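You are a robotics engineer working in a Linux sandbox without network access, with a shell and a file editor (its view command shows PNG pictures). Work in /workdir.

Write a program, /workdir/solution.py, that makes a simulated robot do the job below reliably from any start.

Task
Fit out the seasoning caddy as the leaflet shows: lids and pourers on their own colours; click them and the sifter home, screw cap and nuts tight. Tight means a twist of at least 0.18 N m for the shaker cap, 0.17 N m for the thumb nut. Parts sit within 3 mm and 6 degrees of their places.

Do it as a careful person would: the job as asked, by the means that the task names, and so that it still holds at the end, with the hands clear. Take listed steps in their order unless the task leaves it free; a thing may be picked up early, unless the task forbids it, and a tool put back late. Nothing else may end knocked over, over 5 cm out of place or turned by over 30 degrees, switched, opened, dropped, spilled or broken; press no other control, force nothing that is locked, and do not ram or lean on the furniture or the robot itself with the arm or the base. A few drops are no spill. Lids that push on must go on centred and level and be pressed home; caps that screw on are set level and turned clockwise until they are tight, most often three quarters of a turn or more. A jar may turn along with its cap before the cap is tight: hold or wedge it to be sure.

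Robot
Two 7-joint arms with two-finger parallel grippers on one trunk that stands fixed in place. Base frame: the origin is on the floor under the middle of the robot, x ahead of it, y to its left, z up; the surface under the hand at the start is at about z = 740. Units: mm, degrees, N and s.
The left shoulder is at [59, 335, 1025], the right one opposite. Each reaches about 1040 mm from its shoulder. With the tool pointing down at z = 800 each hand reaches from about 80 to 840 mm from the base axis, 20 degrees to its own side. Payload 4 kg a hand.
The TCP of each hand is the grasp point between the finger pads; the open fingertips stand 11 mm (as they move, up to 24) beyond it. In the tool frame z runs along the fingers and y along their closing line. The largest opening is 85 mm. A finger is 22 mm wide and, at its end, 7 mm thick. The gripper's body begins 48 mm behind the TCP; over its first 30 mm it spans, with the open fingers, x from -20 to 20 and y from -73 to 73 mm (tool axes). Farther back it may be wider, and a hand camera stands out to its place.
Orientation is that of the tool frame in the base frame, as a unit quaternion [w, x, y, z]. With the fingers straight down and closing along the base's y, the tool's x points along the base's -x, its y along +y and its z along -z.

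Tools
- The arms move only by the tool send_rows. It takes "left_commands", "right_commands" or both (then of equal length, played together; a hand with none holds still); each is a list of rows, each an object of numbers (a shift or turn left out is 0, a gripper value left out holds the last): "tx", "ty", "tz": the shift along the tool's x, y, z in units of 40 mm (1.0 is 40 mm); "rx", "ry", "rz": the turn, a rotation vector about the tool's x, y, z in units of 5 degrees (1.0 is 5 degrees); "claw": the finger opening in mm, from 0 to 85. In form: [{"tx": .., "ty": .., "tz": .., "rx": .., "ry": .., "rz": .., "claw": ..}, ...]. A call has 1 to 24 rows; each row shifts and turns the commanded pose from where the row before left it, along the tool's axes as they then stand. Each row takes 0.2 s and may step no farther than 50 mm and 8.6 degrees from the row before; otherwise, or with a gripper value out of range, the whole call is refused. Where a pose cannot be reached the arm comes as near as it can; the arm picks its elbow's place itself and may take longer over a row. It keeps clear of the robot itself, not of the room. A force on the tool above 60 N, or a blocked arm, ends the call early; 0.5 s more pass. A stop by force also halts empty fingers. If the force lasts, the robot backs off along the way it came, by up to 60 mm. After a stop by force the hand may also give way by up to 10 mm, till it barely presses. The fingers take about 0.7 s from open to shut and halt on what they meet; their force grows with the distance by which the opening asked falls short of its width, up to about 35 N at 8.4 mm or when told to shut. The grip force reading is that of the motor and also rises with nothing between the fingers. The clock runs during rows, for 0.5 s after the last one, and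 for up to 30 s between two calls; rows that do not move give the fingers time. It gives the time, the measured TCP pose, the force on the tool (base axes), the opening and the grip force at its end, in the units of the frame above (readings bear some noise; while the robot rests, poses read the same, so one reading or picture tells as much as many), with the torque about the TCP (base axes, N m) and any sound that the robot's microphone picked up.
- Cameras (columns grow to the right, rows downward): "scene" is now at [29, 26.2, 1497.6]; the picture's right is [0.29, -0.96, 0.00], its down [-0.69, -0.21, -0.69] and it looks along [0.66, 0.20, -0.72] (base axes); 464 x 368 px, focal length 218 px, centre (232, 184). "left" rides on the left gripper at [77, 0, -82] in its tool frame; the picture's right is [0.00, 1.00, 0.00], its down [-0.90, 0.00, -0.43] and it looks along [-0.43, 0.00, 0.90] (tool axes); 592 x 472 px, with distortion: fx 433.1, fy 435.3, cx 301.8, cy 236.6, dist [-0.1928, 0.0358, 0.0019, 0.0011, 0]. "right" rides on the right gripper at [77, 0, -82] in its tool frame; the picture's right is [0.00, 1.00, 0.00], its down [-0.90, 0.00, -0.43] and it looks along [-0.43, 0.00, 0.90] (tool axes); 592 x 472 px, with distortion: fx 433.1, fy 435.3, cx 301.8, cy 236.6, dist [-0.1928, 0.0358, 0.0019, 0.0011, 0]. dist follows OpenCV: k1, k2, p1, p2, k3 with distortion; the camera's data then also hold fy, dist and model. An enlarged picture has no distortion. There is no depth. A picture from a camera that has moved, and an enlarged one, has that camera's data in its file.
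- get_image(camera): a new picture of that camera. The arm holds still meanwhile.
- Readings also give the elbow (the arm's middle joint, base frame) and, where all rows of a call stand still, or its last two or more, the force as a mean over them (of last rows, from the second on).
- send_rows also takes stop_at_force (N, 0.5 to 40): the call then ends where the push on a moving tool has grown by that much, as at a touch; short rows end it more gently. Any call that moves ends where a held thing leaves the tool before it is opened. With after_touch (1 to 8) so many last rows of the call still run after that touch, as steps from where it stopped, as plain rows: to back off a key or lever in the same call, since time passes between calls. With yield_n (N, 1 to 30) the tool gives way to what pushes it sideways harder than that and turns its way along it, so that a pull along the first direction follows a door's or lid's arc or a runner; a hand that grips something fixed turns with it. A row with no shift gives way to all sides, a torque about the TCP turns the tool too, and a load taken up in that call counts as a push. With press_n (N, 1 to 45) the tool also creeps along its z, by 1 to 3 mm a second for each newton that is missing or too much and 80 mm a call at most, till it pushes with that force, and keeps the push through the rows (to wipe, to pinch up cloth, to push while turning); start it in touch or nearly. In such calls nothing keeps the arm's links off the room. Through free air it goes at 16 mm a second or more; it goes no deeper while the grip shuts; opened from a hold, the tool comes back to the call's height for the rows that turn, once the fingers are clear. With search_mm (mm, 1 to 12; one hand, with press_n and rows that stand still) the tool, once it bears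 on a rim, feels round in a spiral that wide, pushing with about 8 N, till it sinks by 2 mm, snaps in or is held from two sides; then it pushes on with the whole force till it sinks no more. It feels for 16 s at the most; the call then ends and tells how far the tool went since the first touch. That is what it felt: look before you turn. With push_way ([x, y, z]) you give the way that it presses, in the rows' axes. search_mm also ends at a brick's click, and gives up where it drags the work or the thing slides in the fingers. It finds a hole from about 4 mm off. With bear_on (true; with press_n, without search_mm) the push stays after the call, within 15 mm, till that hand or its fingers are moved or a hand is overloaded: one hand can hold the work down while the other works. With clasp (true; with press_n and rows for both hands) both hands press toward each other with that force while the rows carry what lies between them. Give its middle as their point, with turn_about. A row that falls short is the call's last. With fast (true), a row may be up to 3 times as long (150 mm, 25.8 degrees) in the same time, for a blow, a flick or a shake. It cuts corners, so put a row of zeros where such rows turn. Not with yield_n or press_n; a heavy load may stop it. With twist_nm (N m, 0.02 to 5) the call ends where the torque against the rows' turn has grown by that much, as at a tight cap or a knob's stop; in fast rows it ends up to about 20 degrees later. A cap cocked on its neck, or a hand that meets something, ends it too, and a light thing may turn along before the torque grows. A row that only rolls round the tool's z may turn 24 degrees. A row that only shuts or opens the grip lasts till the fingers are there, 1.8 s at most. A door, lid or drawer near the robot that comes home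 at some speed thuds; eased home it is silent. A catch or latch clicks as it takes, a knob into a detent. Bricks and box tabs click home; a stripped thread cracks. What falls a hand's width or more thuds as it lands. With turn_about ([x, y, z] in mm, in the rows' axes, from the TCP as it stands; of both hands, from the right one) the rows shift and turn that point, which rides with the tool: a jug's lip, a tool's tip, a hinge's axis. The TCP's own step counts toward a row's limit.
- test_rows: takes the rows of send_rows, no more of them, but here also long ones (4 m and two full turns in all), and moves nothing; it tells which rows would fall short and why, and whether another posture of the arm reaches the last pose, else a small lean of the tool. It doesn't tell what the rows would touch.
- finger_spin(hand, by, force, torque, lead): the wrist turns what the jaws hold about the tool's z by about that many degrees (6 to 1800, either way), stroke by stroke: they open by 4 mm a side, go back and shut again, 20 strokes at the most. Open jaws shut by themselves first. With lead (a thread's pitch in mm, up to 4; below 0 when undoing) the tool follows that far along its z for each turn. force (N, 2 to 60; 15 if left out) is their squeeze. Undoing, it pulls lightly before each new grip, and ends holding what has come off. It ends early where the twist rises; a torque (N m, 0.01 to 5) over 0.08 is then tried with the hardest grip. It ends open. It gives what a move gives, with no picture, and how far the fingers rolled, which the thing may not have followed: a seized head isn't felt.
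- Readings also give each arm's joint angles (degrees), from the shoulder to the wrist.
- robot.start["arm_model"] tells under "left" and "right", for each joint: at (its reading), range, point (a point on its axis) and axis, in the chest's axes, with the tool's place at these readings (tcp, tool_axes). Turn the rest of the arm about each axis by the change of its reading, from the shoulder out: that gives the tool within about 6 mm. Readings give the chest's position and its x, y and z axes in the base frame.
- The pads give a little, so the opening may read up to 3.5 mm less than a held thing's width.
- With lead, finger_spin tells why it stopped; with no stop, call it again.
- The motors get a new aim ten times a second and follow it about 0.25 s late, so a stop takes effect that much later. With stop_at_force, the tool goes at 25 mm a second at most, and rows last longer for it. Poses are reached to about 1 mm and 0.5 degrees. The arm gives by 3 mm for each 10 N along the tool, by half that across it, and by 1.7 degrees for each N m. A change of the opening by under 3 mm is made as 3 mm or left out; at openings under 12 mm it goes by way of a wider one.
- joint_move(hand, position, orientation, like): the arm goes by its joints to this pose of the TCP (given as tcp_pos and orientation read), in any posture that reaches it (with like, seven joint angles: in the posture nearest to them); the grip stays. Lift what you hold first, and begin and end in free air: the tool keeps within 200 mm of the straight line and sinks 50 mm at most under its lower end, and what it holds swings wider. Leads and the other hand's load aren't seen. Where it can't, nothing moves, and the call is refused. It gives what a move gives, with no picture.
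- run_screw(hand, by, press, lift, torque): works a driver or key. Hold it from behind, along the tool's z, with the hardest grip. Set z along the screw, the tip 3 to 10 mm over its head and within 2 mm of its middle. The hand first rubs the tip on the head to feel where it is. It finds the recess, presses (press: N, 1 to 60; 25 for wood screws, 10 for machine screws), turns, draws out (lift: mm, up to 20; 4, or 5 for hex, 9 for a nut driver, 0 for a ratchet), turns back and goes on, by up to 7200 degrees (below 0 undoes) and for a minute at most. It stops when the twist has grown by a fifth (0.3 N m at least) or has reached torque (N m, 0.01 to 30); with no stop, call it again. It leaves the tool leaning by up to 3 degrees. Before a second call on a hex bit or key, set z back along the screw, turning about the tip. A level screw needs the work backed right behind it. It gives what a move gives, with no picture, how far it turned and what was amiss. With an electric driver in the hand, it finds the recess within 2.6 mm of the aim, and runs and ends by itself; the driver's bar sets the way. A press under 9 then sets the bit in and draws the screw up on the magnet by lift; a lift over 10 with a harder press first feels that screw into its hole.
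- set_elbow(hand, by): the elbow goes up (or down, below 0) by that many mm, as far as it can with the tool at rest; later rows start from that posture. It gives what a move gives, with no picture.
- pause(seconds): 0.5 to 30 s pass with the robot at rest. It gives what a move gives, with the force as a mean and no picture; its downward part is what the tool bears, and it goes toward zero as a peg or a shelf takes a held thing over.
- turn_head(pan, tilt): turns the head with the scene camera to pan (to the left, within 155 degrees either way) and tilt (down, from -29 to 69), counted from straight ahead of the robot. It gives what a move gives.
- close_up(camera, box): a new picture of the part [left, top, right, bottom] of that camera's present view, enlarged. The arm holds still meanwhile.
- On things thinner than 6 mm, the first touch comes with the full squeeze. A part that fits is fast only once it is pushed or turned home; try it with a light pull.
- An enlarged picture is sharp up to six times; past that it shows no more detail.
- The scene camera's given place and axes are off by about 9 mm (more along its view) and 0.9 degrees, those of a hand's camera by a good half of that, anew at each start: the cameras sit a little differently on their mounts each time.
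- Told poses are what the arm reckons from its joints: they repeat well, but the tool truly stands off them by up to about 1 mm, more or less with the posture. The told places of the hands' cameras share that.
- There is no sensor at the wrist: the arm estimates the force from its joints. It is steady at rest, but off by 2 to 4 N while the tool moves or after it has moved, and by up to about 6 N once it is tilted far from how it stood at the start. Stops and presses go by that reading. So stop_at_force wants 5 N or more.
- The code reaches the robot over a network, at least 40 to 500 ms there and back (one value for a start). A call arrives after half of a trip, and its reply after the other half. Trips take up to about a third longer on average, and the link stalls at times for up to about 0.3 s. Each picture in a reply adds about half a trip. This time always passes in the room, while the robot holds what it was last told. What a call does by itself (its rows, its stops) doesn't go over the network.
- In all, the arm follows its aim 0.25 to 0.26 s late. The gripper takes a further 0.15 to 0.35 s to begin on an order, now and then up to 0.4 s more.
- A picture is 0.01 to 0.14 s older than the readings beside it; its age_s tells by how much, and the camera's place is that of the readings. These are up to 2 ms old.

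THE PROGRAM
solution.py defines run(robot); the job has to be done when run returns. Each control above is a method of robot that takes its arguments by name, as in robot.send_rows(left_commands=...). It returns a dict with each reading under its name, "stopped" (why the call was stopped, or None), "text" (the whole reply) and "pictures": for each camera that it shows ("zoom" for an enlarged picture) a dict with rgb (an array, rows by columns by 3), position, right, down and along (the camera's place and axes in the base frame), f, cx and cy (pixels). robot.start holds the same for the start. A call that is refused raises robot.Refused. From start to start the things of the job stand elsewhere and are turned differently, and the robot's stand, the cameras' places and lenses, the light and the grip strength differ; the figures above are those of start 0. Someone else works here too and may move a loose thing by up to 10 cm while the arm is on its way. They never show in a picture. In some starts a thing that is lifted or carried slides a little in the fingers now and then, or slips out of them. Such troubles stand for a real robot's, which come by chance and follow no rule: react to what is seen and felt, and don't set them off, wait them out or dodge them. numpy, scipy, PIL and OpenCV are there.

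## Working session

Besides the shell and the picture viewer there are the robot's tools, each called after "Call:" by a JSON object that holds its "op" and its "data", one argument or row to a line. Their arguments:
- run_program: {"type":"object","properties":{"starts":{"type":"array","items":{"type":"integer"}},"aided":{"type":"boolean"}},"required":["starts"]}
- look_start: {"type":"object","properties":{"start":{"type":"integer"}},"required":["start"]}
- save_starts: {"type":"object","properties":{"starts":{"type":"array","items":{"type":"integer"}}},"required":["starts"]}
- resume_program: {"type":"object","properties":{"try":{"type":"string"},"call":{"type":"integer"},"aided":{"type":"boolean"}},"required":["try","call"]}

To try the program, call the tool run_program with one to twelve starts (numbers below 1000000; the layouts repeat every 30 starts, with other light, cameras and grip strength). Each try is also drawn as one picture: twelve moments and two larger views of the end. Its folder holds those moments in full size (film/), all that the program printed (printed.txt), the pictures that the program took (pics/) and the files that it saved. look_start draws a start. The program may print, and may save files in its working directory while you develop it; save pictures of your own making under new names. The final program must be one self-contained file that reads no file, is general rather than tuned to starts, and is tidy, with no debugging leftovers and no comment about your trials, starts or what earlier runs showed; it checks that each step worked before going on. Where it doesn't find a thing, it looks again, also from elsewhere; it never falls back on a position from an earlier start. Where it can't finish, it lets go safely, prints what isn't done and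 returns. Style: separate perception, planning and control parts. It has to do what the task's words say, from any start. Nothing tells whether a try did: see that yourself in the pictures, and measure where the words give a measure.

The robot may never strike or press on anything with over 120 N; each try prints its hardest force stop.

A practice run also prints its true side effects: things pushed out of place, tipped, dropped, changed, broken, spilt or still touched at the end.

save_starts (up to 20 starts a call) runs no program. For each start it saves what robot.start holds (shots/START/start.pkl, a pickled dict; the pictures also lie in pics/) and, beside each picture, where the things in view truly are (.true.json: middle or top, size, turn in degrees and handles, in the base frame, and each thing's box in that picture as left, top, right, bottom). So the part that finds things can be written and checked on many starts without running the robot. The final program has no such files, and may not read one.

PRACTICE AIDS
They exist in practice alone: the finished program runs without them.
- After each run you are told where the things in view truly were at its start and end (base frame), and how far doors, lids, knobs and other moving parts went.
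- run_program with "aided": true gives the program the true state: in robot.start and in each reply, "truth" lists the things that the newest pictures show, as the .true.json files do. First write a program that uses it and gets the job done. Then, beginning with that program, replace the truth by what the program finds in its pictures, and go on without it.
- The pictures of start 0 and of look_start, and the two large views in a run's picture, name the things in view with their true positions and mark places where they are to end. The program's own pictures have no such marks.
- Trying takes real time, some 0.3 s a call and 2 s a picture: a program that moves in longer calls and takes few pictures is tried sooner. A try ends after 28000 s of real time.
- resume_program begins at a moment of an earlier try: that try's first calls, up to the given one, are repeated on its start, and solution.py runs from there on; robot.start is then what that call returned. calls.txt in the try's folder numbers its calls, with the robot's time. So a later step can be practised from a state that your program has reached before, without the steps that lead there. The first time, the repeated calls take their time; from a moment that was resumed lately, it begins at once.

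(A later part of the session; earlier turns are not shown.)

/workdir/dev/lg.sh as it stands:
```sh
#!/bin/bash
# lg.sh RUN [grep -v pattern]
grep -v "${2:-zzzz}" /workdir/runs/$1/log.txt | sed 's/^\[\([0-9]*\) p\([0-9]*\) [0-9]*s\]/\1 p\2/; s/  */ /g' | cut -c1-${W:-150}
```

```bash
cd /workdir; cat src/c_percept.py
```

```text
# ====================================================================== perception

# hue and its spread, least and most saturation, least and most brightness against the table
COLOURS = {
    'green': (132, 25, 0.22, 1.1, 0.02, 3), 'blue': (216, 20, 0.35, 1.1, 0.02, 3),
    'yellow': (42, 12, 0.55, 1.1, 0.05, 3), 'red': (3, 11, 0.60, 1.1, 0.03, 3),
    'pink': (-7, 14, 0.20, 0.80, 0.05, 3), 'black': (0, 999, -1, 0.35, -1, 0.45),
    'brass': (44, 13, 0.50, 1.1, 0.05, 3),
    'bamboo': (35, 9, 0.34, 0.85, 0.12, 3), 'walnut': (21, 13, 0.22, 0.90, 0.04, 1.1)}

CAMERA = frame((77, 0, -82), rotation(Y * -25.5) @ rotation(Z * 90))   # in the tool frame, as built
UNSEEN = 0.4                               # a mask's value behind the fingers and outside the picture


class View:
    """A hand camera's picture, with the hand's pose and the fingers' opening at that time."""

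    def __init__(self, picture, tool, opening, mount):
        self.rgb, self.tool, self.opening = picture['rgb'], tool, opening
        self.pose = tool @ CAMERA @ offset(mount)
        self.focal = np.array([picture['f'], picture.get('fy', picture['f'])])
        self.centre = np.array([picture['cx'], picture['cy']]) - 0.5
        self.lens = np.zeros(5) if picture.get('dist') is None else np.array(picture['dist'], float)
        self.size = np.array(self.rgb.shape[1::-1])
        self.smooth = cv2.GaussianBlur(np.sqrt(self.rgb.astype(np.float32) * 255), (0, 0), 0.7)
        self.masks, self.hsv = {}, None

    @property
    def eye(self):
        return self.pose[:3, 3]

    def move_by(self, motion):
        self.tool, self.pose = motion @ self.tool, motion @ self.pose

    def project(self, points):
        q = (points - self.eye) @ self.pose[:3, :3]
        depth = np.maximum(q[..., 2], 1)
        x, y = q[..., 0] / depth, q[..., 1] / depth
        k1, k2, p1, p2, k3 = self.lens
        r2 = np.minimum(x * x + y * y, 1.6)
        k = 1 + r2 * (k1 + r2 * (k2 + r2 * k3))
        return np.stack([x * k + 2 * p1 * x * y + p2 * (r2 + 2 * x * x),
                         y * k + 2 * p2 * x * y + p1 * (r2 + 2 * y * y)], -1) * self.focal + self.centre

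    def inside(self, pixels, border=4):
        return ((pixels > border) & (pixels < self.size - 1 - border)).all(-1)

    def on_plane(self, pixels, height):
        xy = ((pixels - self.centre) / self.focal).reshape(-1, 1, 2)
        xy = cv2.undistortPoints(xy, np.eye(3), self.lens).reshape(-1, 2)
        rays = np.hstack([xy, np.ones((len(xy), 1))]) @ self.pose[:3, :3].T
        return self.eye + rays * (height - self.eye[2]) / np.minimum(rays[:, 2:], -0.05)

    def clear_of_fingers(self, points):
        back = inverse(self.tool)
        return ~cut_by_boxes(gripper_model(self.opening)[4:], apply(back, points), apply(back, self.eye), 1.2)

    def mask(self, colour):
        """How well each pixel has that colour, from 0 to 1; the grey table sets the white point."""
        if self.hsv is None:
            image = cv2.GaussianBlur(self.rgb.astype(np.float32), (0, 0), 1.0)
            high, low = image.max(2), image.min(2)
            pale = (high - low < 0.33 * high) & (high >= np.percentile(high, 50)) & (low < 250)
            white = np.median(image[pale], axis=0) if pale.sum() > 2000 else np.full(3, 180, np.float32)
            self.hsv = cv2.split(cv2.cvtColor(image / white, cv2.COLOR_RGB2HSV))
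        if colour not in self.masks:
            h, s, v = self.hsv
            if colour == 'dotted':
                size = int(6 * self.focal[0] / (self.eye[2] - TABLE)) // 2 * 2 + 3
                around = cv2.morphologyEx(v, cv2.MORPH_CLOSE, cv2.getStructuringElement(cv2.MORPH_ELLIPSE, (size, size)))
                margins = [(0.85 - v / (around + 1e-3)) / 0.2, (around - 0.5) / 0.1]
            else:
                hue, spread, s0, s1, v0, v1 = COLOURS[colour]
                margins = [(spread - np.abs(nearest_angle(h, hue) - hue)) / 6, (s - s0) / 0.1, (s1 - s) / 0.1,
                           (v - v0) / 0.04, (v1 - v) / 0.1]
            if colour == 'bamboo':
                chroma = np.where(margins[0] > -0.5, s * v, 0)
                size = int(14 * self.focal[0] / (self.eye[2] - TABLE))
                margins.append((chroma / (cv2.dilate(chroma, np.ones((size, size))) + 1e-3) - 0.7) / 0.4)
                margins.append((chroma - 0.22) / 0.1)
            mask = np.clip(np.min(margins, axis=0) + 0.5, 0, 1).astype(np.float32)
            for corners in gripper_model(self.opening)[4:]:
                outline = self.project(apply(self.tool, box_points(corners + [[-1], [1]], 10)))
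                cv2.fillConvexPoly(mask, cv2.convexHull(outline.astype(np.int32)), UNSEEN)
            self.masks[colour] = mask
        return self.masks[colour]

    def colour_at(self, colour, points):
        """The mask's value where the points appear."""
        uv = self.project(points).astype(np.float32)
        flat = uv.reshape(len(uv), -1, 2)
        values = [cv2.remap(self.mask(colour), part, None, cv2.INTER_LINEAR, borderValue=UNSEEN)
                  for part in np.array_split(flat, len(flat) // 30000 + 1)]
        return np.vstack(values).reshape(uv.shape[:-1])

    def edges_across(self, pixels, normals, reach):
        """For each pixel the strongest edges along its normal: their offsets and their weights."""
        along = normals[:, ::-1] * (-1, 1)
        steps = np.arange(-np.ceil(reach) - 1, np.ceil(reach) + 1.1, 0.5)
        grid = pixels[:, None] + normals[:, None] * steps[:, None]
        profile = sum(cv2.remap(self.smooth, (grid + k * along[:, None]).astype(np.float32), None, cv2.INTER_LINEAR,
                                borderMode=cv2.BORDER_REPLICATE) for k in (-2, -1, 0, 1, 2)) / 5
        slope = np.linalg.norm(profile[:, 2:] - profile[:, :-2], axis=2)
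        a, b, c = slope[:, :-2], slope[:, 1:-1], slope[:, 2:]
        place = steps[2:-2] + 0.25 * (a - c) / np.minimum(a - 2 * b + c, -1e-6)
        weight = np.where((b >= a) & (b > c), b * b / (b * b + 36), 0)
        best = np.argsort(-weight, axis=1)[:, :int(np.clip(reach / 2, 3, 8))]
        return np.take_along_axis(place, best, 1), np.take_along_axis(weight, best, 1)


def tool_of(picture):
    """The hand's pose that follows from the place given for its camera."""
    u, _, vt = np.linalg.svd(np.array([picture['right'], picture['down'], picture['along']], float).T)
    return frame(picture['position'], u @ vt) @ inverse(CAMERA)


def visible_contour(view, model, pose, others):
    """The model's edge points and their directions that the view shows, in the base frame."""
    points, tangents = model.contour(apply(inverse(pose), view.eye))
    points, tangents = apply(pose, points), tangents @ pose[:3, :3].T
    seen = view.inside(view.project(points)) & view.clear_of_fingers(points)
    for other in others:
        back = inverse(other.pose)
        seen[seen] = ~other.model.hides(apply(back, points[seen]), apply(back, view.eye), 1.0)
    return points[seen], tangents[seen]


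class EdgeFit:
    """The edges near a model's contour, and how the contour moves with each unknown."""

    def __init__(self):
        self.blocks = []

    def add(self, view, points, tangents, motions, spread):
        """motions: the points' motion per unknown, each scaled to that unknown's present doubt."""
        if len(points) < 4:
            return
        pixels = view.project(points)
        normals = unit(view.project(points + 0.1 * tangents) - pixels)[:, ::-1] * (1, -1)
        jacobian = np.stack([((view.project(points + 0.01 * m) - pixels) * normals).sum(1) * 100 for m in motions], 1)
        reach = np.clip(2.5 * np.percentile(np.linalg.norm(jacobian * spread, axis=1), 90), 3, 60)
        place, weight = view.edges_across(pixels, normals, reach)
        pad = ((0, 0), (0, 8 - place.shape[1]))
        scale = np.maximum(1, 0.25 * view.focal[0] / np.linalg.norm(points - view.eye, axis=1))[:, None]
        self.blocks.append((jacobian / scale, np.pad(place, pad) / scale, np.pad(weight, pad)))

    def solve(self, at, spread):
        """The best step of the unknowns (in units of their prior doubt), and the share of edges met."""
        if not self.blocks:
            return 0 * at, 0.0
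        jacobian, place, weight = (np.vstack(part) for part in zip(*self.blocks))
        rows = np.arange(len(place))

        def match(step, width):
            miss = place - (jacobian @ step)[:, None]
            agreement = weight * np.exp(-0.5 * (miss / width) ** 2)
            best = agreement.argmax(1)
            return miss[rows, best], agreement[rows, best]

        def descend(step, widths):
            for width in widths:
                miss, agreement = match(step, width)
                weighted = jacobian.T * agreement * 0.3 / width ** 2
                step = step + np.linalg.solve(weighted @ jacobian + np.eye(len(at)), weighted @ miss - at - step)
            return 0.3 * match(step, 0.8)[1].sum() - 0.5 * ((at + step) ** 2).sum(), step

        coarse = max(0.8, 0.15 * np.percentile(np.linalg.norm(jacobian * spread, axis=1), 80))
        starts = np.zeros((1, len(at)))
        if coarse > 0.8 or spread > 0.9:
            trials = np.random.default_rng(0).uniform(-2.2, 2.2, (400 * len(at), len(at))) * spread
            few = rows[::len(rows) // 200 + 1]
            miss = place[few].astype(np.float32) - (trials @ jacobian[few].T).astype(np.float32)[..., None]
            score = (weight[few].astype(np.float32) * np.exp(-0.5 * (miss / coarse) ** 2)).max(2).sum(1)
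            starts = np.vstack([starts, trials[np.argsort(-score)[:10]]])
        widths = np.geomspace(coarse * 1.3, 0.7, 8)
        step = max((descend(start, widths) for start in starts), key=lambda result: result[0])[1]
        return step, float(match(step, 1.0)[1].mean())


def motions_about(points, about, doubt):
    """How points move for each shift along, and each turn about, the axes of a frame."""
    axes, arm = about[:3, :3].T, points - about[:3, 3]
    ways = [np.tile(axis, (len(points), 1)) for axis in axes] + [np.radians(np.cross(axis, arm)) for axis in axes]
    return [way * size for way, size in zip(ways, doubt) if size > 0]


def fit_pose(model, pose, views, doubt, others=(), about=None):
    """Lays a model's edges onto the pictures. Returns its pose and the share of edges that were met.

    doubt: how far the pose may be off, as three shifts and three turns in the frame `about`.
    """
    about = frame(pose[:3, 3]) if about is None else about
    doubt = np.array(doubt, float)
    unknowns, result, support = np.zeros((doubt > 0).sum()), pose, 0.0
    for spread in (1.0, 0.25, 0.05):
        fit = EdgeFit()
        for view in views:
            points, tangents = visible_contour(view, model, result, others)
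            centre = shifted(about, apply(result @ inverse(pose), about[:3, 3]) - about[:3, 3])
            fit.add(view, points, tangents, motions_about(points, centre, doubt), spread)
        step, support = fit.solve(unknowns, spread)
        unknowns = unknowns + step
        six = np.zeros(6)
        six[doubt > 0] = unknowns * doubt[doubt > 0]
        result = about @ offset(six) @ inverse(about) @ pose
    return result, support


def calibrate(views, tray_pose, tray_doubt, mount):
    """Finds how a camera sits on its hand, and the tray's pose, from views of the tray from all sides."""
    tray_doubt, mount_doubt = np.array(tray_doubt, float), np.array([4, 4, 8, 0.6, 0.6, 0.6])
    tray_six, mount_six, result = np.zeros(6), np.array(mount, float), tray_pose
    for spread in (1.0, 0.5, 0.2, 0.1, 0.03):
        fit = EdgeFit()
        for view in views:
            view.pose = view.tool @ CAMERA @ offset(mount_six)
            points, tangents = visible_contour(view, TRAY, result, ())
            fit.add(view, points, tangents, motions_about(points, frame(result[:3, 3]), tray_doubt)
                    + [-m for m in motions_about(points, view.pose, mount_doubt)], spread)
        free = tray_doubt > 0
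        step, support = fit.solve(np.hstack([tray_six[free] / tray_doubt[free], mount_six / mount_doubt]), spread)
        tray_six[free] += step[:4] * tray_doubt[free]
        mount_six += step[4:] * mount_doubt
        result = shifted(turned(tray_pose, tray_six[3:], tray_pose[:3, 3]), tray_six[:3])
    return mount_six, result, support


def colour_template(model, axes):
    """Points inside a part's coloured piece, and two rings just outside it, for the part turned by axes."""
    patch = model.patch @ axes.T
    core = model.patch[np.random.default_rng(0).choice(len(patch), 48)]
    middle = (model.patch.min(0) + model.patch.max(0)) / 2
    core = (core + np.clip(middle - core, -2, 2)) @ axes.T
    hull = patch[ConvexHull(patch[:, :2]).vertices] * (1, 1, 0)
    rim = np.vstack([np.linspace(a, b, int(np.linalg.norm(b - a) / 2) + 1) for a, b in zip(hull, np.roll(hull, -1, 0))])
    rim = rim[np.linspace(0, len(rim) - 1, 24).astype(int)]
    rim = rim + 5 * unit(np.cross(np.roll(rim, -1, 0) - np.roll(rim, 1, 0), Z))
    return core, np.stack([rim + Z * patch[:, 2].min(), rim + Z * patch[:, 2].max()])


def colour_scores(view, thing, axes, positions):
    """How well the colour fills the part's outline, and no more than that, at each of the positions."""
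    def seen(points):
        return view.colour_at(thing.colour, positions.reshape(-1, *[1] * (points.ndim - 1), 3) + points)

    if thing.colour == 'dotted':
        holes, between = (np.vstack([circle(int(r * 3)) * r for r in radii]) + Z * SIFTER.height
                          for radii in ((6.7, 12.8), (9.8, 17, 18.5)))
        return 2 * seen(holes @ axes.T).mean(1) - 4 * seen(between @ axes.T).mean(1)
    core, halo = colour_template(thing.model, axes)
    score = seen(core).mean(1) * (1 - seen(halo).min(1).mean(1))
    patch = thing.model.patch
    if isinstance(thing.model, Solid) and thing.model is not TRAY:
        end = patch[patch[:, 0] > patch[:, 0].max() - 2]
        for side in (1, -1):
            tips = np.array([(side * end[:, 0].max(), 0, z) for z in (end[:, 2].min(), end[:, 2].max())])
            within, beyond = (seen((tips + X * side * step) @ axes.T) for step in (-7, 7))
            score = score * (0.5 + 0.5 * within.mean(1) * (1 - beyond.min(1)))
    return score


def sightings(view, thing, base, others=(), near=None, within=0.0):
    """Where a thing that stands at the height `base` may be in a view, as (merit, pose), the best first."""
    patch = thing.model.patch
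    is_round = isinstance(thing.model, Lathe)
    rows, columns = np.nonzero(view.mask(thing.colour) > 0.5)
    if not len(rows):
        return []
    level = patch[:, 2].max() if thing.colour == 'dotted' else (patch[:, 2].min() + patch[:, 2].max()) / 2
    spots = view.on_plane(np.stack([columns, rows], 1).astype(float), base + level)[:, :2]
    if near is not None:
        spots = spots[np.linalg.norm(spots - near[:2], axis=1) < within]
    pitch = 1.0 if thing.colour == 'dotted' else np.clip(np.ptp(patch[:, 1]) / 14, 3, 10)
    spots = np.unique(np.round(spots / pitch), axis=0) * pitch
    if not len(spots):
        return []
    positions = np.hstack([spots, np.full((len(spots), 1), base)])
    yaws = [0] if is_round else np.arange(0, 180, 3)
    scores = np.array([colour_scores(view, thing, rotation(Z * yaw), positions) for yaw in yaws])
    score, yaw = scores.max(0), np.array(yaws)[scores.argmax(0)]
    found, least = [], max(0.15, 0.5 * score.max())
    while score.max() > least and len(found) < 5:
        best = score.argmax()
        doubt = (pitch / 2 + 2, pitch / 2 + 2, 0, 0, 0, 0 if is_round else 2)
        pose, support = fit_pose(thing.model, standing(positions[best], yaw[best]), [view], doubt, others)
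        found.append((support * colour_scores(view, thing, pose[:3, :3], pose[None, :3, 3])[0], pose))
        score[np.linalg.norm(positions - positions[best], axis=1) < 22] = 0
    return sorted(found, key=lambda item: -item[0])


def overlaps(thing, pose, other):
    """Whether a thing at that pose would take up the place of another."""
    if other.model in (TRAY, RACK):
        return False
    inside = apply(inverse(other.pose) @ pose, thing.model.patch)
    low, high = other.model.patch.min(0) - 3, other.model.patch.max(0) + 3
    if isinstance(other.model, Lathe):
        return (np.hypot(inside[:, 0], inside[:, 1]) < other.model.radius - 3).any()
    return ((inside > low) & (inside < high))[:, :2].all(1).mean() > 0.15


def identify(views, wanted, known, near=None, within=0.0):
    """Gives each wanted thing that shows in the views its pose; the surest sightings are taken first."""
    kinds = {(thing.model, thing.colour): thing for thing in wanted}
    found = [(merit, kind, pose) for kind, thing in kinds.items() for view in views
             for merit, pose in sightings(view, thing, thing.base, known, near, within)]
    placed = []
    for merit, kind, pose in sorted(found, key=lambda item: -item[0]):
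        thing = next((t for t in wanted if (t.model, t.colour) == kind and t not in placed), None)
        if thing and merit > 0.33 and not any(overlaps(thing, pose, other) for other in [*known, *placed]):
            note('found', thing.name, merit, pose[:3, 3], heading(pose[:3, 0]))
            thing.pose = pose
            placed.append(thing)
    return placed


def faces_front(view, tray_pose):
    """Whether the brass plate lies on the side that the tray's pose takes for the front."""
    plate = np.array([(x, -y, WALL) for x in range(-24, 25, 6) for y in (73, 76)], float)
    front, back = (view.colour_at('walnut', apply(tray_pose, plate * (1, s, 1))[None]).mean() for s in (1, -1))
    return front < back + 0.2
```

```bash
cd /workdir; cat src/d_plan.py src/e_ctrl.py; cat dev/hooks.py dev/build.py dev/lib.py dev/show.py
```

```text
# ====================================================================== planning

DOWN = np.diag([-1.0, 1.0, -1.0])
SHOULDER = {'left': np.array([59.0, 335.0, 1025.0]), 'right': np.array([59.0, -335.0, 1025.0])}
WRIST, ARM_REACH = 309.0, 712.0            # from the TCP back to the wrist; from the shoulder to the wrist

# for each model: its width between the pads, and the least height of the fingertips over its foot
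GRIPS = {POT: (56, 45), CRUET: (54, 45), SHAKER: (54, 45), POURER: (25.4, 8.5), LID: (18, 12.5), SIFTER: (43, 6),
         CAP: (51.4, 9), NUT: (24.4, 7), LONG_DIVIDER: (6, 22), SHORT_DIVIDER: (6, 22), HANDLE: (22, 99)}


def pointing(yaw, lean=0.0):
    """Tool axes: down, turned by yaw, and leaning so that the camera comes on top."""
    return rotation(Z * yaw) @ rotation(Y * lean) @ DOWN


def bearing(side, position):
    return heading(position[:2] - SHOULDER[side][:2])


def yaw_and_tilt(side, pose):
    """The tool's yaw, counted so that the last joint stays between its stops, and its tilt from plumb."""
    axis = np.cross(-Z, pose[:3, 2])
    tilt = unit(axis) * angle_between(-Z, pose[:3, 2])
    yaw = heading((rotation(tilt).T @ pose[:3, :3] @ DOWN)[:, 0])
    return nearest_angle(yaw, bearing(side, pose[:3, 3]) + (165 if side == 'left' else -165)), tilt


def reaches(side, pose, spare_turn=0.0):
    wrist = pose[:3, 3] - WRIST * pose[:3, 2]
    turn = abs(yaw_and_tilt(side, pose)[0] - bearing(side, pose[:3, 3])) - 165
    return 280 < np.linalg.norm(wrist - SHOULDER[side]) < ARM_REACH and abs(turn) < 150 - spare_turn


def path(side, start, goal, step, turn_step=8.0):
    """Poses along a straight move, without the start."""
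    (yaw0, tilt0), (yaw1, tilt1) = yaw_and_tilt(side, start), yaw_and_tilt(side, goal)
    shift = goal[:3, 3] - start[:3, 3]
    turn = np.hypot(yaw1 - yaw0, np.linalg.norm(tilt1 - tilt0))
    count = int(np.ceil(max(np.linalg.norm(shift) / step, turn / turn_step, 1)))
    return [frame(start[:3, 3] + k * shift,
                  rotation(tilt0 + k * (tilt1 - tilt0)) @ rotation(Z * (yaw0 + k * (yaw1 - yaw0))) @ DOWN)
            for k in np.arange(1, count + 1) / count]


def backed_off(pose, by):
    return shifted(pose, -by * pose[:3, 2])


def camera_over(side, spot, height):
    """The hand's pose from which its camera looks straight down on a spot."""
    axes = pointing(bearing(side, spot) + 180, 25.5)
    return frame(np.array([spot[0], spot[1], TABLE + height]) - axes @ CAMERA[:3, 3], axes)


def camera_toward(point, distance, axes):
    """The hand's pose with these axes from which its camera looks at a point."""
    return frame(point - axes @ (CAMERA[:3, 3] + distance * CAMERA[:3, 2]), axes)


def obstacle_points(things):
    return np.vstack([np.zeros((0, 3))] + [apply(thing.pose, thing.model.cloud) for thing in things])


def clearance(boxes, pose, points):
    """The gap between boxes that ride with a pose and the points; gaps over 30 count as 30."""
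    local = apply(inverse(pose), points)
    close = ((local > boxes[:, 0].min(0) - 30) & (local < boxes[:, 1].max(0) + 30)).all(1)
    return min(gap_to_boxes(boxes, local[close]), 30.0)


def route(side, start, goal, opening, points, load=None):
    """Waypoints that lead up, across and down, as low as clears everything. load: (model, pose in the tool)."""
    hand = gripper_model(opening)
    points = points[::3]

    def is_clear(pose):
        if load and clearance(np.array([[load[0].cloud.min(0), load[0].cloud.max(0)]]), pose @ load[1], points) < 14:
            return False
        return clearance(hand, pose, points) >= 14

    for height in np.arange(min(start[2, 3], goal[2, 3], TABLE + 290), TABLE + 300, 10):
        up, over = (shifted(pose, Z * max(0, height - pose[2, 3])) for pose in (start, goal))
        if all(is_clear(pose) for pose in [up, *path(side, up, over, 20, 12)]):
            break
    return [pose for pose, needed in ((up, up[2, 3] > start[2, 3]), (over, over[2, 3] > goal[2, 3]), (goal, True)) if needed]


def grasp_on(model, axes, along=0.0):
    """The tool's pose in a part's frame for a grip with these tool axes, `along` its x from the middle."""
    width, lowest = GRIPS[model]
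    if model is HANDLE:
        return frame(Z * GRIP_HEIGHT - axes[:, 2] * (fingertip(width) - 14), axes)
    drop = 12 * -axes[2, 2] + 11 * abs(axes[2, 0])
    return frame(X * along + Z * (lowest + drop) - axes[:, 2] * (fingertip(width) - 12), axes)


class Transfer:
    """How a thing is to be carried: by which hand, the tool's pose at the pick, and its turn against the goal."""

    def __init__(self, side, pick, turn):
        self.side, self.pick, self.turn = side, pick, turn


def plan_transfer(thing, goal, points, sides, leans):
    """The most upright and roomy way to take a thing to its goal, or None if there is none."""
    model = thing.model
    width = GRIPS[model][0]
    rise = 150 if model is HANDLE else 100

    def room(side, pose, margin):
        if not all(reaches(side, shifted(pose, Z * up)) for up in (0, rise)):
            return -99
        near = points[(np.linalg.norm(points[:, :2] - pose[:2, 3], axis=1) < 160) & (points[:, 2] > pose[2, 3] - 45)]
        awkward = abs(nearest_angle(yaw_and_tilt(side, pose)[0] - bearing(side, pose[:3, 3]), 180) - 180)
        return min(clearance(gripper_model(min(width + margin, 85)), pose, near), 10) - awkward / 60

    best, best_worth = None, -np.inf
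    for lean, side in itertools.product(leans, sides):
        if best_worth > 13 - lean / 3:
            break
        if isinstance(model, Lathe):
            grasp = grasp_on(model, pointing(0, lean))
            picks, places = ([standing(at, yaw) @ grasp for yaw in range(0, 360, 10)] for at in (thing.position, goal[:3, 3]))
            choices = [(picks, places)]
        else:
            grasps = [grasp_on(model, rotation(X * lean * way) @ DOWN, -22 if model is SHORT_DIVIDER else 0) for way in (1, -1)]
            choices = [[[at @ standing((0, 0, 0), yaw) @ grasp for yaw in (0, 180)] for at in (thing.pose, goal)]
                       for grasp in grasps]
        for picks, places in choices:
            at_pick, at_place = [room(side, pose, 16) for pose in picks], [room(side, pose, 10) for pose in places]
            least = min(max(at_pick), max(at_place))
            worth = least + 0.2 * (max(at_pick) + max(at_place)) - lean / 3
            if least > -2 and worth > best_worth:
                pick, place = picks[np.argmax(at_pick)], places[np.argmax(at_place)]
                best, best_worth = Transfer(side, pick, inverse(goal) @ place @ inverse(pick) @ thing.pose), worth
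    return best


def plan_hold(jar, points):
    """The right hand's pose for holding a jar from the side, under its cap and over the dividers."""
    def worth(pose):
        poses = [backed_off(pose, back) for back in (0, 20, 45, 70)]
        if not all(reaches('right', at) for at in poses):
            return -99
        gaps = [clearance(gripper_model(66), at, points) for at in poses]
        return min(gaps) + 0.1 * min(gaps[2:]) + angle_between(-Z, pose[:3, 2]) / 10

    ways = [pointing(yaw, lean) for yaw in range(190, 280, 5) for lean in (70, 75, 80)]
    best = max((frame(jar.position + Z * 60 - axes[:, 2] * 9, axes) for axes in ways), key=worth)
    return best if worth(best) > 7 else None


def plan_upright(spot, opening, points):
    """The left hand's upright pose at a spot that has the most room."""
    poses = [frame(spot, pointing(bearing('left', spot) + turn)) for turn in range(90, 271, 10)]
    return max(poses, key=lambda pose: min(clearance(gripper_model(opening), pose, points), 10)
               - abs(yaw_and_tilt('left', pose)[0] - bearing('left', spot) - 180) / 100)


def free_spot(points, near, sides):
    """The place on the table closest to `near` that has room all round and that these hands reach upright."""
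    spots = [np.array([x, y, TABLE]) for x in range(450, 800, 15) for y in range(-300, 620, 15)]
    for spot in sorted(spots, key=lambda spot: np.linalg.norm(spot[:2] - near[:2])):
        if all(np.linalg.norm(spot[:2] - SHOULDER[side][:2]) < 660 for side in sides):
            if np.linalg.norm(points[::5, :2] - spot[:2], axis=1).min() > 62:
                return spot
    return None


# ====================================================================== control

class Trouble(Exception):
    """A step didn't go as planned."""


def rows_along(poses):
    """The rows that lead from the first of the poses through the others."""
    steps = [inverse(a) @ b for a, b in zip(poses, poses[1:])]
    values = [[*(step[:3, 3] / 40), *(rotation_vector(step[:3, :3]) / 5)] for step in steps]
    return [dict(zip(('tx', 'ty', 'tz', 'rx', 'ry', 'rz'), map(float, row))) for row in values]


class Link:
    """Passes calls to the robot, and keeps its latest readings and the sounds that it has heard."""

    def __init__(self, robot):
        self.robot, self.readings, self.sounds = robot, dict(robot.start), []

    def call(self, control, **arguments):
        try:
            reply = getattr(self.robot, control)(**arguments)
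        except self.robot.Refused as refusal:
            raise Trouble(f'the robot refused a call: {refusal}') from refusal
        self.readings.update(reply)
        for row in reply['text'].splitlines():
            if row.startswith('heard'):
                self.sounds += re.findall('snap|pop|crack|thud', row)
        return reply


class Hand:
    """One arm with its gripper and camera. It keeps track of the pose that the arm was last sent to."""

    def __init__(self, link, side):
        self.link, self.side = link, side
        self.aim, self.aim_is_sure = self.pose, True
        self.mount = np.zeros(6)           # how the camera really sits, against CAMERA
        self.camera_shift = np.zeros(3)    # what its given place adds to the arm's readings
        self.load = None                   # the thing in the fingers
        self.plan = None                   # how it is being carried
        self.grip = self.grip_as_seen = None   # its pose in the tool frame: best known, and as the camera sees it

    def read(self, name):
        return np.array(self.link.readings[f'{self.side}_{name}'], float)

    @property
    def pose(self):
        return frame(self.read('tcp_pos'), Rotation.from_quat(np.roll(self.read('orientation'), -1)).as_matrix())

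    @property
    def opening(self):
        return float(self.read('opening'))

    def holds(self, thing):
        return abs(self.opening - GRIPS[thing.model][0] + 0.5) < 3

    def send(self, rows, **options):
        """Plays rows, in as many calls as it takes. Returns why they were stopped, if they were."""
        for first in range(0, len(rows), 24):
            reply = self.link.call('send_rows', **{f'{self.side}_commands': rows[first:first + 24]}, **options)
            if reply['stopped']:
                break
        return reply['stopped']

    def move(self, goal, step=40.0, turn_step=8.0, claw=None, touching=False, **options):
        """Goes straight to a pose. Returns why the move was stopped, if it was."""
        rows = rows_along([self.aim, *path(self.side, self.aim, goal, step, turn_step)])
        if claw is not None:
            rows[0]['claw'] = float(claw)
        stopped = self.send(rows, **options)
        error = np.hstack([self.pose[:3, 3] - goal[:3, 3], rotation_vector(self.pose[:3, :3] @ goal[:3, :3].T)])
        if stopped:
            self.resync()
        elif touching:
            self.aim = goal
        else:
            error *= 0.3 if self.aim_is_sure and np.linalg.norm(error) < 2.5 else 1
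            self.aim, self.aim_is_sure = frame(goal[:3, 3] + error[:3], rotation(error[3:]) @ goal[:3, :3]), True
        return stopped

    def resync(self):
        self.aim, self.aim_is_sure = self.pose, False

    def go(self, goal, step=40.0, **options):
        """A move through free air, which has to arrive."""
        for _ in range(2):
            stopped = self.move(goal, step, **options)
            if stopped:
                raise Trouble(f'the {self.side} hand was stopped: {stopped}')
            if np.linalg.norm(self.pose[:3, 3] - goal[:3, 3]) < 2.5:
                return
        if np.linalg.norm(self.pose[:3, 3] - goal[:3, 3]) > 8:
            raise Trouble(f'the {self.side} hand fell short of its goal')

    def claw(self, opening):
        self.send([{'claw': float(np.clip(opening, 0, 85))}])

    def ratchet(self, axis, angle, shut, opened):
        """One clockwise stroke about the plumb line through `axis`: shut, turn, open and come back."""
        arc = [shifted(turned(self.aim, -Z * angle * k, axis), -Z * k) for k in np.linspace(0, 1, 6)]
        stopped = self.send([{'claw': shut}, *rows_along(arc), {'claw': opened}, *rows_along(arc[::-1])])
        if stopped:
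            self.resync()
            raise Trouble(f'the {self.side} hand was stopped: {stopped}')

    def pressing(self, touch, depth):
        """The pose to aim at for a push straight down: under load the arm gives way outward, too."""
        inward = unit((SHOULDER[self.side] - touch[:3, 3]) * (1, 1, 0))
        return shifted(touch, depth * (0.24 * inward - Z))

    def twist_about(self, point):
        """The torque on this hand about the plumb line through a point, in N m."""
        return float((self.read('moment') + np.cross(self.read('tcp_pos') - point, self.read('force')) / 1000)[2])

    def look(self):
        picture = self.link.call('get_image', camera=self.side)['pictures'][self.side]
        return View(picture, shifted(tool_of(picture), -self.camera_shift), self.opening, self.mount)




# ---- dev hooks
import pickle, time, traceback, os
np.set_printoptions(suppress=True, precision=2, linewidth=200)
_log = open('log.txt', 'w'); _n = [0, 0, 0.0]; _t0 = time.time()
def note(*a):
    print('[%d p%d %.0fs]' % (_n[0], _n[1], _n[2]), *[('%.2f' % x if isinstance(x, (float, np.floating)) else x) for x in a], file=_log, flush=True)
class Spy:
    def __init__(s, r): s.r = r; s.start = r.start; s.Refused = r.Refused
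    def __getattr__(s, name):
        def call(**k):
            _n[0] += 1; rep = getattr(s.r, name)(**k); _n[2] = rep.get('t', _n[2])
            if name == 'get_image': TRUTH[0] = rep.get('truth')
            extra = [l for l in rep['text'].split('\n') if l and not l.startswith(('t:', 'left_', 'right_', 'chest', 'head', 'left joints', 'right joints'))]
            if extra and name not in ('get_image', 'close_up'): note('  <' + name + '>', rep['stopped'], '|', ' / '.join(extra)[:300])
            return rep
        return call
TRUTH = [None]
def truth_of(*names):
    t = TRUTH[0]
    if t is None: return ''
    t = t.get('things', t) if isinstance(t, dict) else t
    return [(x['name'], x.get('centre'), x.get('yaw'), x.get('tilt')) for x in t if any(n in x['name'] for n in names)]
_look = Hand.look
def _saving_look(self, *a, **k):
    v = _look(self, *a, **k); _n[1] += 1
    os.makedirs('v', exist_ok=True)
    cv2.imwrite('v/%03d.png' % _n[1], v.rgb[..., ::-1])
    j = JOB[0]
    pickle.dump(dict(side=self.side, tool=v.tool, opening=v.opening, mount=self.mount, focal=v.focal, centre=v.centre, lens=v.lens,
                     load=self.load and j.things.index(self.load), grip=self.grip, poses=[t.pose for t in j.things], call=_n[0]), open('v/%03d.pkl' % _n[1], 'wb'))
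    return v
Hand.look = _saving_look
JOB = [None]
_init = Job.__init__
def _job_init(self, robot):
    _init(self, robot); JOB[0] = self
Job.__init__ = _job_init
def checkpoint(job, thing):
    k = [s[0] for s in job.steps()].index(thing) if thing else 19
    note('=========== step', k, thing and thing.name, 'call', _n[0], 'real', round(time.time() - _t0))
    order = lambda l: [job.things.index(t) for t in l]
    pickle.dump(dict(poses=[t.pose for t in job.things + [job.rack]], riders=[order(t.riders) for t in job.things], shorts=order(job.shorts), nuts=order(job.nuts), n=list(_n),
                     hands={s: (h.mount, h.camera_shift, h.aim) for s, h in job.hands.items()}), open('cp%d.pkl' % k, 'wb'))
    if k >= STOP: raise SystemExit
def restore(job, path):
    d = pickle.load(open(path, 'rb'))
    for t, p in zip(job.things + [job.rack], d['poses']): t.pose = p
    if 'fitted' in d:
        for i in d['fitted']: job.tray.mount(job.things[i], job.things[i].pose)
    else:
        for t, r in zip(job.things, d['riders']):
            for i in r: t.mount(job.things[i], job.things[i].pose)
    job.shorts = [job.things[i] for i in d['shorts']]; job.nuts = [job.things[i] for i in d['nuts']]; _n[:] = d['n']
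    for s, (m, c, a) in d['hands'].items(): job.hands[s].mount, job.hands[s].camera_shift, job.hands[s].aim = m, c, a
_run = run
def run(robot):
    robot = Spy(robot)
    try:
        if RESUME:
            _survey, _steps = Job.survey, Job.steps
            job = Job(robot); restore(job, '/workdir/runs/%s/cp%d.pkl' % RESUME)
            if EXPERIMENT: EXPERIMENT(job, robot)
            else:
                for thing, step, where in job.steps()[RESUME[1]:]:
                    checkpoint(job, thing); (job.carry_out(thing, step, where) if hasattr(job, 'carry_out') else step(thing, where))
        else: _run(robot)
    except SystemExit: pass
    except Exception:
        note(traceback.format_exc()); print(traceback.format_exc().strip().split('\n')[-1][:200])
    note('END real', round(time.time() - _t0))
EXPERIMENT = None
import sys,glob,re
# build.py [stop=N] [resume=run:step] [exp=file] | final
a=dict(x.split('=') if '=' in x else (x,1) for x in sys.argv[1:])
src=''.join(open(f).read() for f in sorted(glob.glob('/workdir/src/[a-f]_*.py')))
if 'final' in a:
    import ast
    t=ast.parse(src); L=src.split('\n'); drop=set()
    for n in ast.walk(t):
        if isinstance(n,ast.Expr) and isinstance(n.value,ast.Call) and getattr(n.value.func,'id','') in('note','checkpoint'): drop|=set(range(n.lineno-1,n.end_lineno))
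    src='\n'.join(l for i,l in enumerate(L) if i not in drop).rstrip()+'\n'
else:
    r=a.get('resume'); src+=open('/workdir/dev/hooks.py').read()
    src+='STOP=%d\nRESUME=%r\n'%(int(a.get('stop',99)),r and (r.split(':')[0],int(r.split(':')[1])))
    if 'exp' in a: src+=open(a['exp']).read()
compile(src,'s','exec'); open('/workdir/solution.py','w').write(src)
import glob,pickle,time,sys,os
def note(*a): pass
exec(''.join(open(f).read() for f in sorted(glob.glob('/workdir/src/[a-e]_*.py'))))
np.set_printoptions(suppress=True,precision=2,linewidth=170)
def load(f,six=np.zeros(6)):
    p,(P,R),w=pickle.load(open(f,'rb'))
    v=View(p,tool_of(p),w,np.array(six,float)); v.bias=v.tool[:3,3]-P; v.dR=rotation_vector(R.T@v.tool[:3,:3])
    return v
def overlay(v,items,others=()):
    im=v.rgb[...,::-1].copy()
    for model,pose in items:
        P,_=visible_contour(v,model,pose,others)
        for u in v.project(P): cv2.circle(im,tuple(np.round(u*16).astype(int)),9,(255,255,0),-1,cv2.LINE_AA,4)
    return im
def sheet(ims,out,cols=3,scale=1):
    ims=[cv2.resize(i,(int(592*scale),int(472*scale)),interpolation=cv2.INTER_AREA) for i in ims]
    while len(ims)%cols: ims.append(np.zeros_like(ims[0]))
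    cv2.imwrite(out,np.vstack([np.hstack(ims[i:i+cols]) for i in range(0,len(ims),cols)]))
MODELS=[TRAY,HANDLE,LONG_DIVIDER,SHORT_DIVIDER,SHORT_DIVIDER,CRUET,CRUET,SHAKER,POURER,POURER,SIFTER,CAP,POT,POT,POT,LID,LID,LID,NUT,NUT]
COLS='walnut walnut bamboo bamboo bamboo black green red black green dotted red blue pink yellow blue pink yellow brass brass'.split()
def rec(run,n):
    d=pickle.load(open(f'/workdir/runs/{run}/v/{n:03d}.pkl','rb')); rgb=cv2.imread(f'/workdir/runs/{run}/v/{n:03d}.png')[...,::-1].copy()
    v=View(dict(rgb=rgb,f=d['focal'][0],fy=d['focal'][1],cx=d['centre'][0]+.5,cy=d['centre'][1]+.5,dist=d['lens']),d['tool'],d['opening'],d['mount'])
    v.things=[Thing(str(i),m,c) for i,(m,c) in enumerate(zip(MODELS,COLS))]
    for t,p in zip(v.things,d['poses']): t.pose=p
    v.load=d['load']; v.grip=d['grip']
    if v.load is not None: v.things[v.load].pose=v.tool@v.grip
    return v
exec(open('/workdir/dev/lib.py').read())
# show.py run [raw] [cols=3] [scale=1] n...
run=sys.argv[1]; o=dict(a.split('=') for a in sys.argv[2:] if '=' in a); ims=[]
for n in [int(a) for a in sys.argv[2:] if a.isdigit()]:
    v=rec(run,n); im=v.rgb[...,::-1].copy(); ts=[t for t in v.things if t.pose is not None]
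    if 'raw' not in sys.argv:
        for t in ts:
            P,_=visible_contour(v,t.model,t.pose,[x for x in ts if x is not t])
            for u in v.project(P): cv2.circle(im,tuple(np.round(u*16).astype(int)),8,(255,255,0) if v.load is None or t is not v.things[v.load] else (255,0,255),-1,cv2.LINE_AA,4)
    cv2.putText(im,str(n),(4,20),0,0.7,(0,0,255),2); ims.append(im)
sheet(ims,'/workdir/tmp/a.png',int(o.get('cols',3)),float(o.get('scale',1)))
```

```bash
cd /workdir; ls runs | tail -12; ls runs/023_start0; for s in 0 2 3 4 5 6 7 8; do echo == $s; grep -E "TROUBLE|<send_rows> [^N]|thud|crack|Traceback" runs/023_start$s/log.txt | cut -c1-220; done
```

```text
019_start1
020_start1
021_start1
022_start1
023_start0
023_start2
023_start3
023_start4
023_start5
023_start6
023_start7
023_start8
calls.txt
cp0.pkl
cp1.pkl
cp10.pkl
cp11.pkl
cp12.pkl
cp13.pkl
cp14.pkl
cp15.pkl
cp16.pkl
cp17.pkl
cp18.pkl
cp19.pkl
cp2.pkl
cp3.pkl
cp4.pkl
cp5.pkl
cp6.pkl
cp7.pkl
cp8.pkl
cp9.pkl
film
film.png
log.txt
pics
printed.txt
solution.py
v
== 0
[64 p22 121s]   <send_rows> stopped in row 3 (left hand): the held thing left the tool; the commanded pose is now the measured one | stopped in row 3 (left hand): the held thing left the tool; the commanded pose is now t
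[64 p22 121s] TROUBLE the left hand was stopped: stopped in row 3 (left hand): the held thing left the tool; the commanded pose is now the measured one
== 2
== 3
[55 p20 98s]   <send_rows> stopped in row 10 (left hand): the force on the tool changed by as much as was asked; the commanded pose now lies on the row's line, as far along as the tool got | stopped in row 10 (left hand)
[78 p26 128s]   <send_rows> stopped in row 10 (left hand): the force on the tool changed by as much as was asked; the commanded pose now lies on the row's line, as far along as the tool got | stopped in row 10 (left hand
[101 p32 156s]   <send_rows> stopped in row 13 (left hand): the force on the tool changed by as much as was asked; the commanded pose now lies on the row's line, as far along as the tool got | stopped in row 13 (left han
[162 p47 241s]   <send_rows> stopped in row 10 (right hand): the force on the tool changed by as much as was asked; the commanded pose now lies on the row's line, as far along as the tool got | stopped in row 10 (right h
[162 p47 241s] TROUBLE the shaker did not go down
[173 p50 258s]   <send_rows> stopped in row 10 (right hand): the force on the tool changed by as much as was asked; the commanded pose now lies on the row's line, as far along as the tool got | stopped in row 10 (right h
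[173 p50 258s] TROUBLE the shaker did not go down
[184 p53 274s]   <send_rows> stopped in row 10 (right hand): the force on the tool changed by as much as was asked; the commanded pose now lies on the row's line, as far along as the tool got | stopped in row 10 (right h
[184 p53 274s] TROUBLE the shaker did not go down
[196 p56 291s] TROUBLE the shaker did not go down
[196 p56 291s] Traceback (most recent call last):
== 4
[153 p42 254s]   <send_rows> stopped in row 7 (right hand): the held thing left the tool; the commanded pose is now the measured one | stopped in row 7 (right hand): the held thing left the tool; the commanded pose is no
[153 p42 254s] TROUBLE the right hand was stopped: stopped in row 7 (right hand): the held thing left the tool; the commanded pose is now the measured one
[187 p56 316s] TROUBLE the shaker was not found
[220 p70 372s] TROUBLE the shaker was not found
[252 p84 426s] TROUBLE the shaker was not found
[252 p84 426s] Traceback (most recent call last):
== 5
[66 p22 111s]   <send_rows> stopped in row 7 (left hand): the held thing left the tool; the commanded pose is now the measured one | stopped in row 7 (left hand): the held thing left the tool; the commanded pose is now t
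[66 p22 111s] TROUBLE the left hand was stopped: stopped in row 7 (left hand): the held thing left the tool; the commanded pose is now the measured one
[95 p30 149s]   <send_rows> stopped in row 12 (left hand): the force on the tool changed by as much as was asked; the commanded pose now lies on the row's line, as far along as the tool got | stopped in row 12 (left hand
[413 p91 610s]   <send_rows> stopped in row 4 (right hand): the held thing left the tool; the commanded pose is now the measured one | stopped in row 4 (right hand): the held thing left the tool; the commanded pose is no
[413 p91 610s] TROUBLE the right hand was stopped: stopped in row 4 (right hand): the held thing left the tool; the commanded pose is now the measured one
[695 p150 1050s] TROUBLE the thumb nut did not go down
== 6
[101 p30 178s]   <send_rows> stopped in row 12 (left hand): the force on the tool changed by as much as was asked; the commanded pose now lies on the row's line, as far along as the tool got | stopped in row 12 (left han
[117 p33 203s] TROUBLE the left hand fell short of its goal
[350 p73 583s]   <send_rows> stopped in row 7 (right hand): the force on the tool changed by as much as was asked; the commanded pose now lies on the row's line, as far along as the tool got | stopped in row 7 (right han
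[350 p73 583s] TROUBLE the blue pot did not go down
[353 p73 588s] Traceback (most recent call last):
Traceback (most recent call last):
== 7
[190 p53 284s] TROUBLE the black pourer did not go down
[203 p57 298s] TROUBLE the black pourer did not go down
[213 p60 309s] TROUBLE the black pourer did not go down
[226 p64 324s] TROUBLE the black pourer did not go down
[226 p64 324s] Traceback (most recent call last):
== 8
[90 p27 163s]   <send_rows> stopped in row 1 (left hand): the held thing left the tool; the commanded pose is now the measured one | stopped in row 1 (left hand): the held thing left the tool; the commanded pose is now t
[90 p27 163s] TROUBLE the left hand was stopped: stopped in row 1 (left hand): the held thing left the tool; the commanded pose is now the measured one
[94 p28 170s] TROUBLE there is no way to grip the short divider
[96 p29 171s] TROUBLE there is no way to grip the short divider
[98 p30 172s] TROUBLE there is no way to grip the short divider
[98 p30 172s] Traceback (most recent call last):
```

View /workdir/start0/pics/000_scene.png

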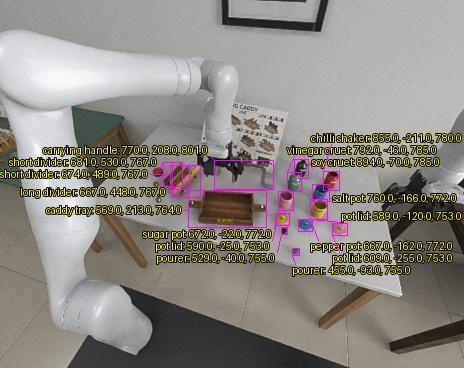

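```bash
cd /workdir; W=170 dev/lg.sh 023_start3 'found\|in hand' | sed -n 1,75p
```

```text
14 p7 camera left [-5.67 -3.54 -2.38 0.56 -0.17 0.15] [ 0.75 -1.51 0.28] [578.25 201.95 739.49] -95.80 0.71
29 p13 camera right [-3.47 2.04 -6.26 0.06 -0.03 0.3 ] [-0.74 -0.86 -0.7 ] [578.4 202.86 740.48] -95.72 0.74
33 p15 =========== step 0 long divider call 33 real 102
33 p15 plan long divider left [570.43 440.32 792.44] 156.60 [ 0. -0. 0.]
36 p16 refresh long divider [-0.57 -1.44 0. ] -0.18 0.76
39 p16 grip 5.90 36.2
40 p17 refresh long divider [-0.25 -1.2 0. ] -0.03 0.71
40 p17 held [ 0.12 1.11 46.52] seen [-0.07 -0.08 -0.39] [ 0.1 -0.43 0. ]
44 p18 slide [-1.33 -0.28 -0.3 ] [ 0.27 -1.12 0. ]
44 p18 refresh tray [-0.59 -0.68 0. ] -0.06 0.92
47 p19 slide [-0.76 0.05 -0.22] [-0.03 -0.77 -0. ]
47 p19 miss [0.4 1.45 0.51] [ 0.01 0.06 -0.03]
50 p20 slide [-0.5 0. -0.21] [ 0.02 -0.71 -0. ]
50 p20 miss [ 0.51 0.32 -0.4 ] [-0.02 0.06 -0.02]
51 p20 lower -2 46 [-1.25 0.27 45.58] [-0.7 -1.7 0.5] [ 0.43 -0.14 0.08]
52 p20 lower -2 27 [-1.45 0.28 26.08] [-0.5 -0.5 1.1] [ 0.24 -0.27 0.11]
53 p20 lower 1.70 27 [ 1.89 0.7 27.48] [-0.4 -3.6 0.6] [ 0.37 -0.24 0.04]
54 p20 lower 1.70 23 [ 2.05 -0.22 24.96] [-1.7 -0.6 4.1] [-0.05 -0.03 -0.09]
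55 p20 <send_rows> stopped in row 10 (left hand): the force on the tool changed by as much as was asked; the commanded pose now lies on the row's line, as far along as th
55 p20 lower 1.20 -0.50 [ 3.24 -0.51 13.67] [-0.5 0.4 2.5] [ 0.04 -0.08 -0.02]
60 p21 refresh tray [0.81 2.78 0. ] -0.02 0.79
60 p21 =========== step 1 short divider call 60 real 171
60 p21 plan short divider left [607.67 469.45 792.44] 156.67 [ 0. -0. 0.]
65 p22 grip 5.90 36.8
66 p23 refresh short divider [-0.73 -1.35 0. ] -0.26 0.65
66 p23 held [-22.13 0.77 46.2 ] seen [-0.15 -0.12 -0.53] [ 0.15 -0.32 -0. ]
70 p24 slide [ 0.22 -0.09 0.13] [0.02 0.28 0. ]
70 p24 refresh tray [0.17 0.36 0. ] 0.09 0.69
73 p25 slide [-1.07 -0.08 0.79] [-0.02 -0.59 -0. ]
73 p25 miss [ 1.5 0.22 -0.18] [ 0.08 -0.53 0.2 ]
76 p26 slide [-0.37 0.01 -0.15] [-0.01 -0.36 -0. ]
76 p26 miss [-0.18 0.75 0.39] [-0.09 -0.06 0.19]
77 p26 lower -2 46 [-1.49 -0.44 45.3 ] [-0.1 0. 0.2] [ 0.13 -0.2 0.25]
78 p26 <send_rows> stopped in row 10 (left hand): the force on the tool changed by as much as was asked; the commanded pose now lies on the row's line, as far along as th
78 p26 lower -2 27 [-2.67 0.34 40.2 ] [0.5 0.8 1.8] [-0.17 -0.05 0.16]
83 p27 refresh tray [-0.3 -0.07 0. ] -0.08 0.79
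83 p27 =========== step 2 short divider call 83 real 215
83 p27 plan short divider left [624.43 507.86 792.44] 156.59 [ 0. -0. 0.]
88 p28 grip 5.90 36.2
89 p29 refresh short divider [ 0.05 -1.36 0. ] -0.10 0.55
89 p29 held [-21.51 0.91 46.16] seen [-1.14 0.1 -0.62] [-0.02 -1.19 0. ]
93 p30 slide [ 0.77 -0.31 -0.62] [0.24 0.56 0. ]
93 p30 refresh tray [ 0.28 -0.03 0. ] 0.05 0.68
96 p31 slide [-0.76 -0.17 -1.7 ] [ 0.14 -1.2 0.01]
96 p31 miss [1.91 0.3 0.73] [-0.06 -1.05 0.11]
99 p32 slide [-0.45 -0.03 -1.36] [ 0.03 -0.86 0.01]
99 p32 miss [ 0.05 -0.41 1.54] [ 0.07 -0.77 0.08]
100 p32 lower -2 46 [-2.17 0.01 45.56] [-0.8 -0.8 0.5] [ 0.24 -0.17 0.11]
101 p32 <send_rows> stopped in row 13 (left hand): the force on the tool changed by as much as was asked; the commanded pose now lies on the row's line, as far along as t
101 p32 lower -2 27 [-2.26 -0.49 32.71] [-0.5 -0.7 0.9] [ 0.17 -0.21 0.28]
106 p33 refresh tray [-0.29 0.14 0. ] -0.05 0.79
106 p33 =========== step 3 black cruet call 106 real 268
106 p33 plan black cruet right [ 824.42 -125.36 808.18] -160.00 [ 10.26 -28.19 0. ]
114 p34 grip 53.20 36.9
115 p35 refresh black cruet [ 0.15 -0.74 0. ] 0.00 0.49
115 p35 held [-28.82 -0.53 59.43] seen [-0.31 0.08 -1.76] [-0.1 -0.91 -0. ]
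120 p36 slide [-0.09 -0.09 0.52] [0.07 0.18 0. ]
120 p36 refresh tray [1.12 1.76 0. ] 0.16 0.79
123 p37 slide [ 0.81 -0.1 0.89] [-0.07 -0.11 -0. ]
123 p37 miss [ 0.49 -0.51 -0.29] [-0.13 0. 0.04]
125 p37 down [0.41 0.18 0.68] [2. 0.5 2.4]
129 p38 refresh tray [-0.39 -0.26 0. ] 0.00 0.76
129 p38 refresh black cruet [ 0.98 -0.47 0. ] -0.00 0.35
129 p38 placed [0.07 1.39 0. ]
129 p38 =========== step 4 green cruet call 129 real 339
129 p38 plan green cruet right [763.42 -20.08 807.94] -160.00 [ 6.84 -18.79 0. ]
134 p39 grip 52.40 37.5
135 p40 refresh green cruet [-0.62 0.08 0. ] 0.00 0.43
135 p40 held [-20.99 -0.36 64.99] seen [ 0.27 -0.01 -1.43] [ 0.04 -0.54 -0. ]
138 p41 slide [0.91 0.21 0.32] [-0.15 0.61 -0. ]
138 p41 refresh tray [-0.01 0.22 0. ] -0.06 0.75
141 p42 slide [ 0.22 -0.07 -0.06] [ 0.05 0.07 -0. ]
141 p42 miss [-0.09 -0.42 -0.91] [-0.05 0.18 0.18]
143 p42 down [-0.49 0.16 0.33] [ 0.3 -1.8 3.3]
147 p43 refresh tray [0.55 1.25 0. ] -0.07 0.62
```

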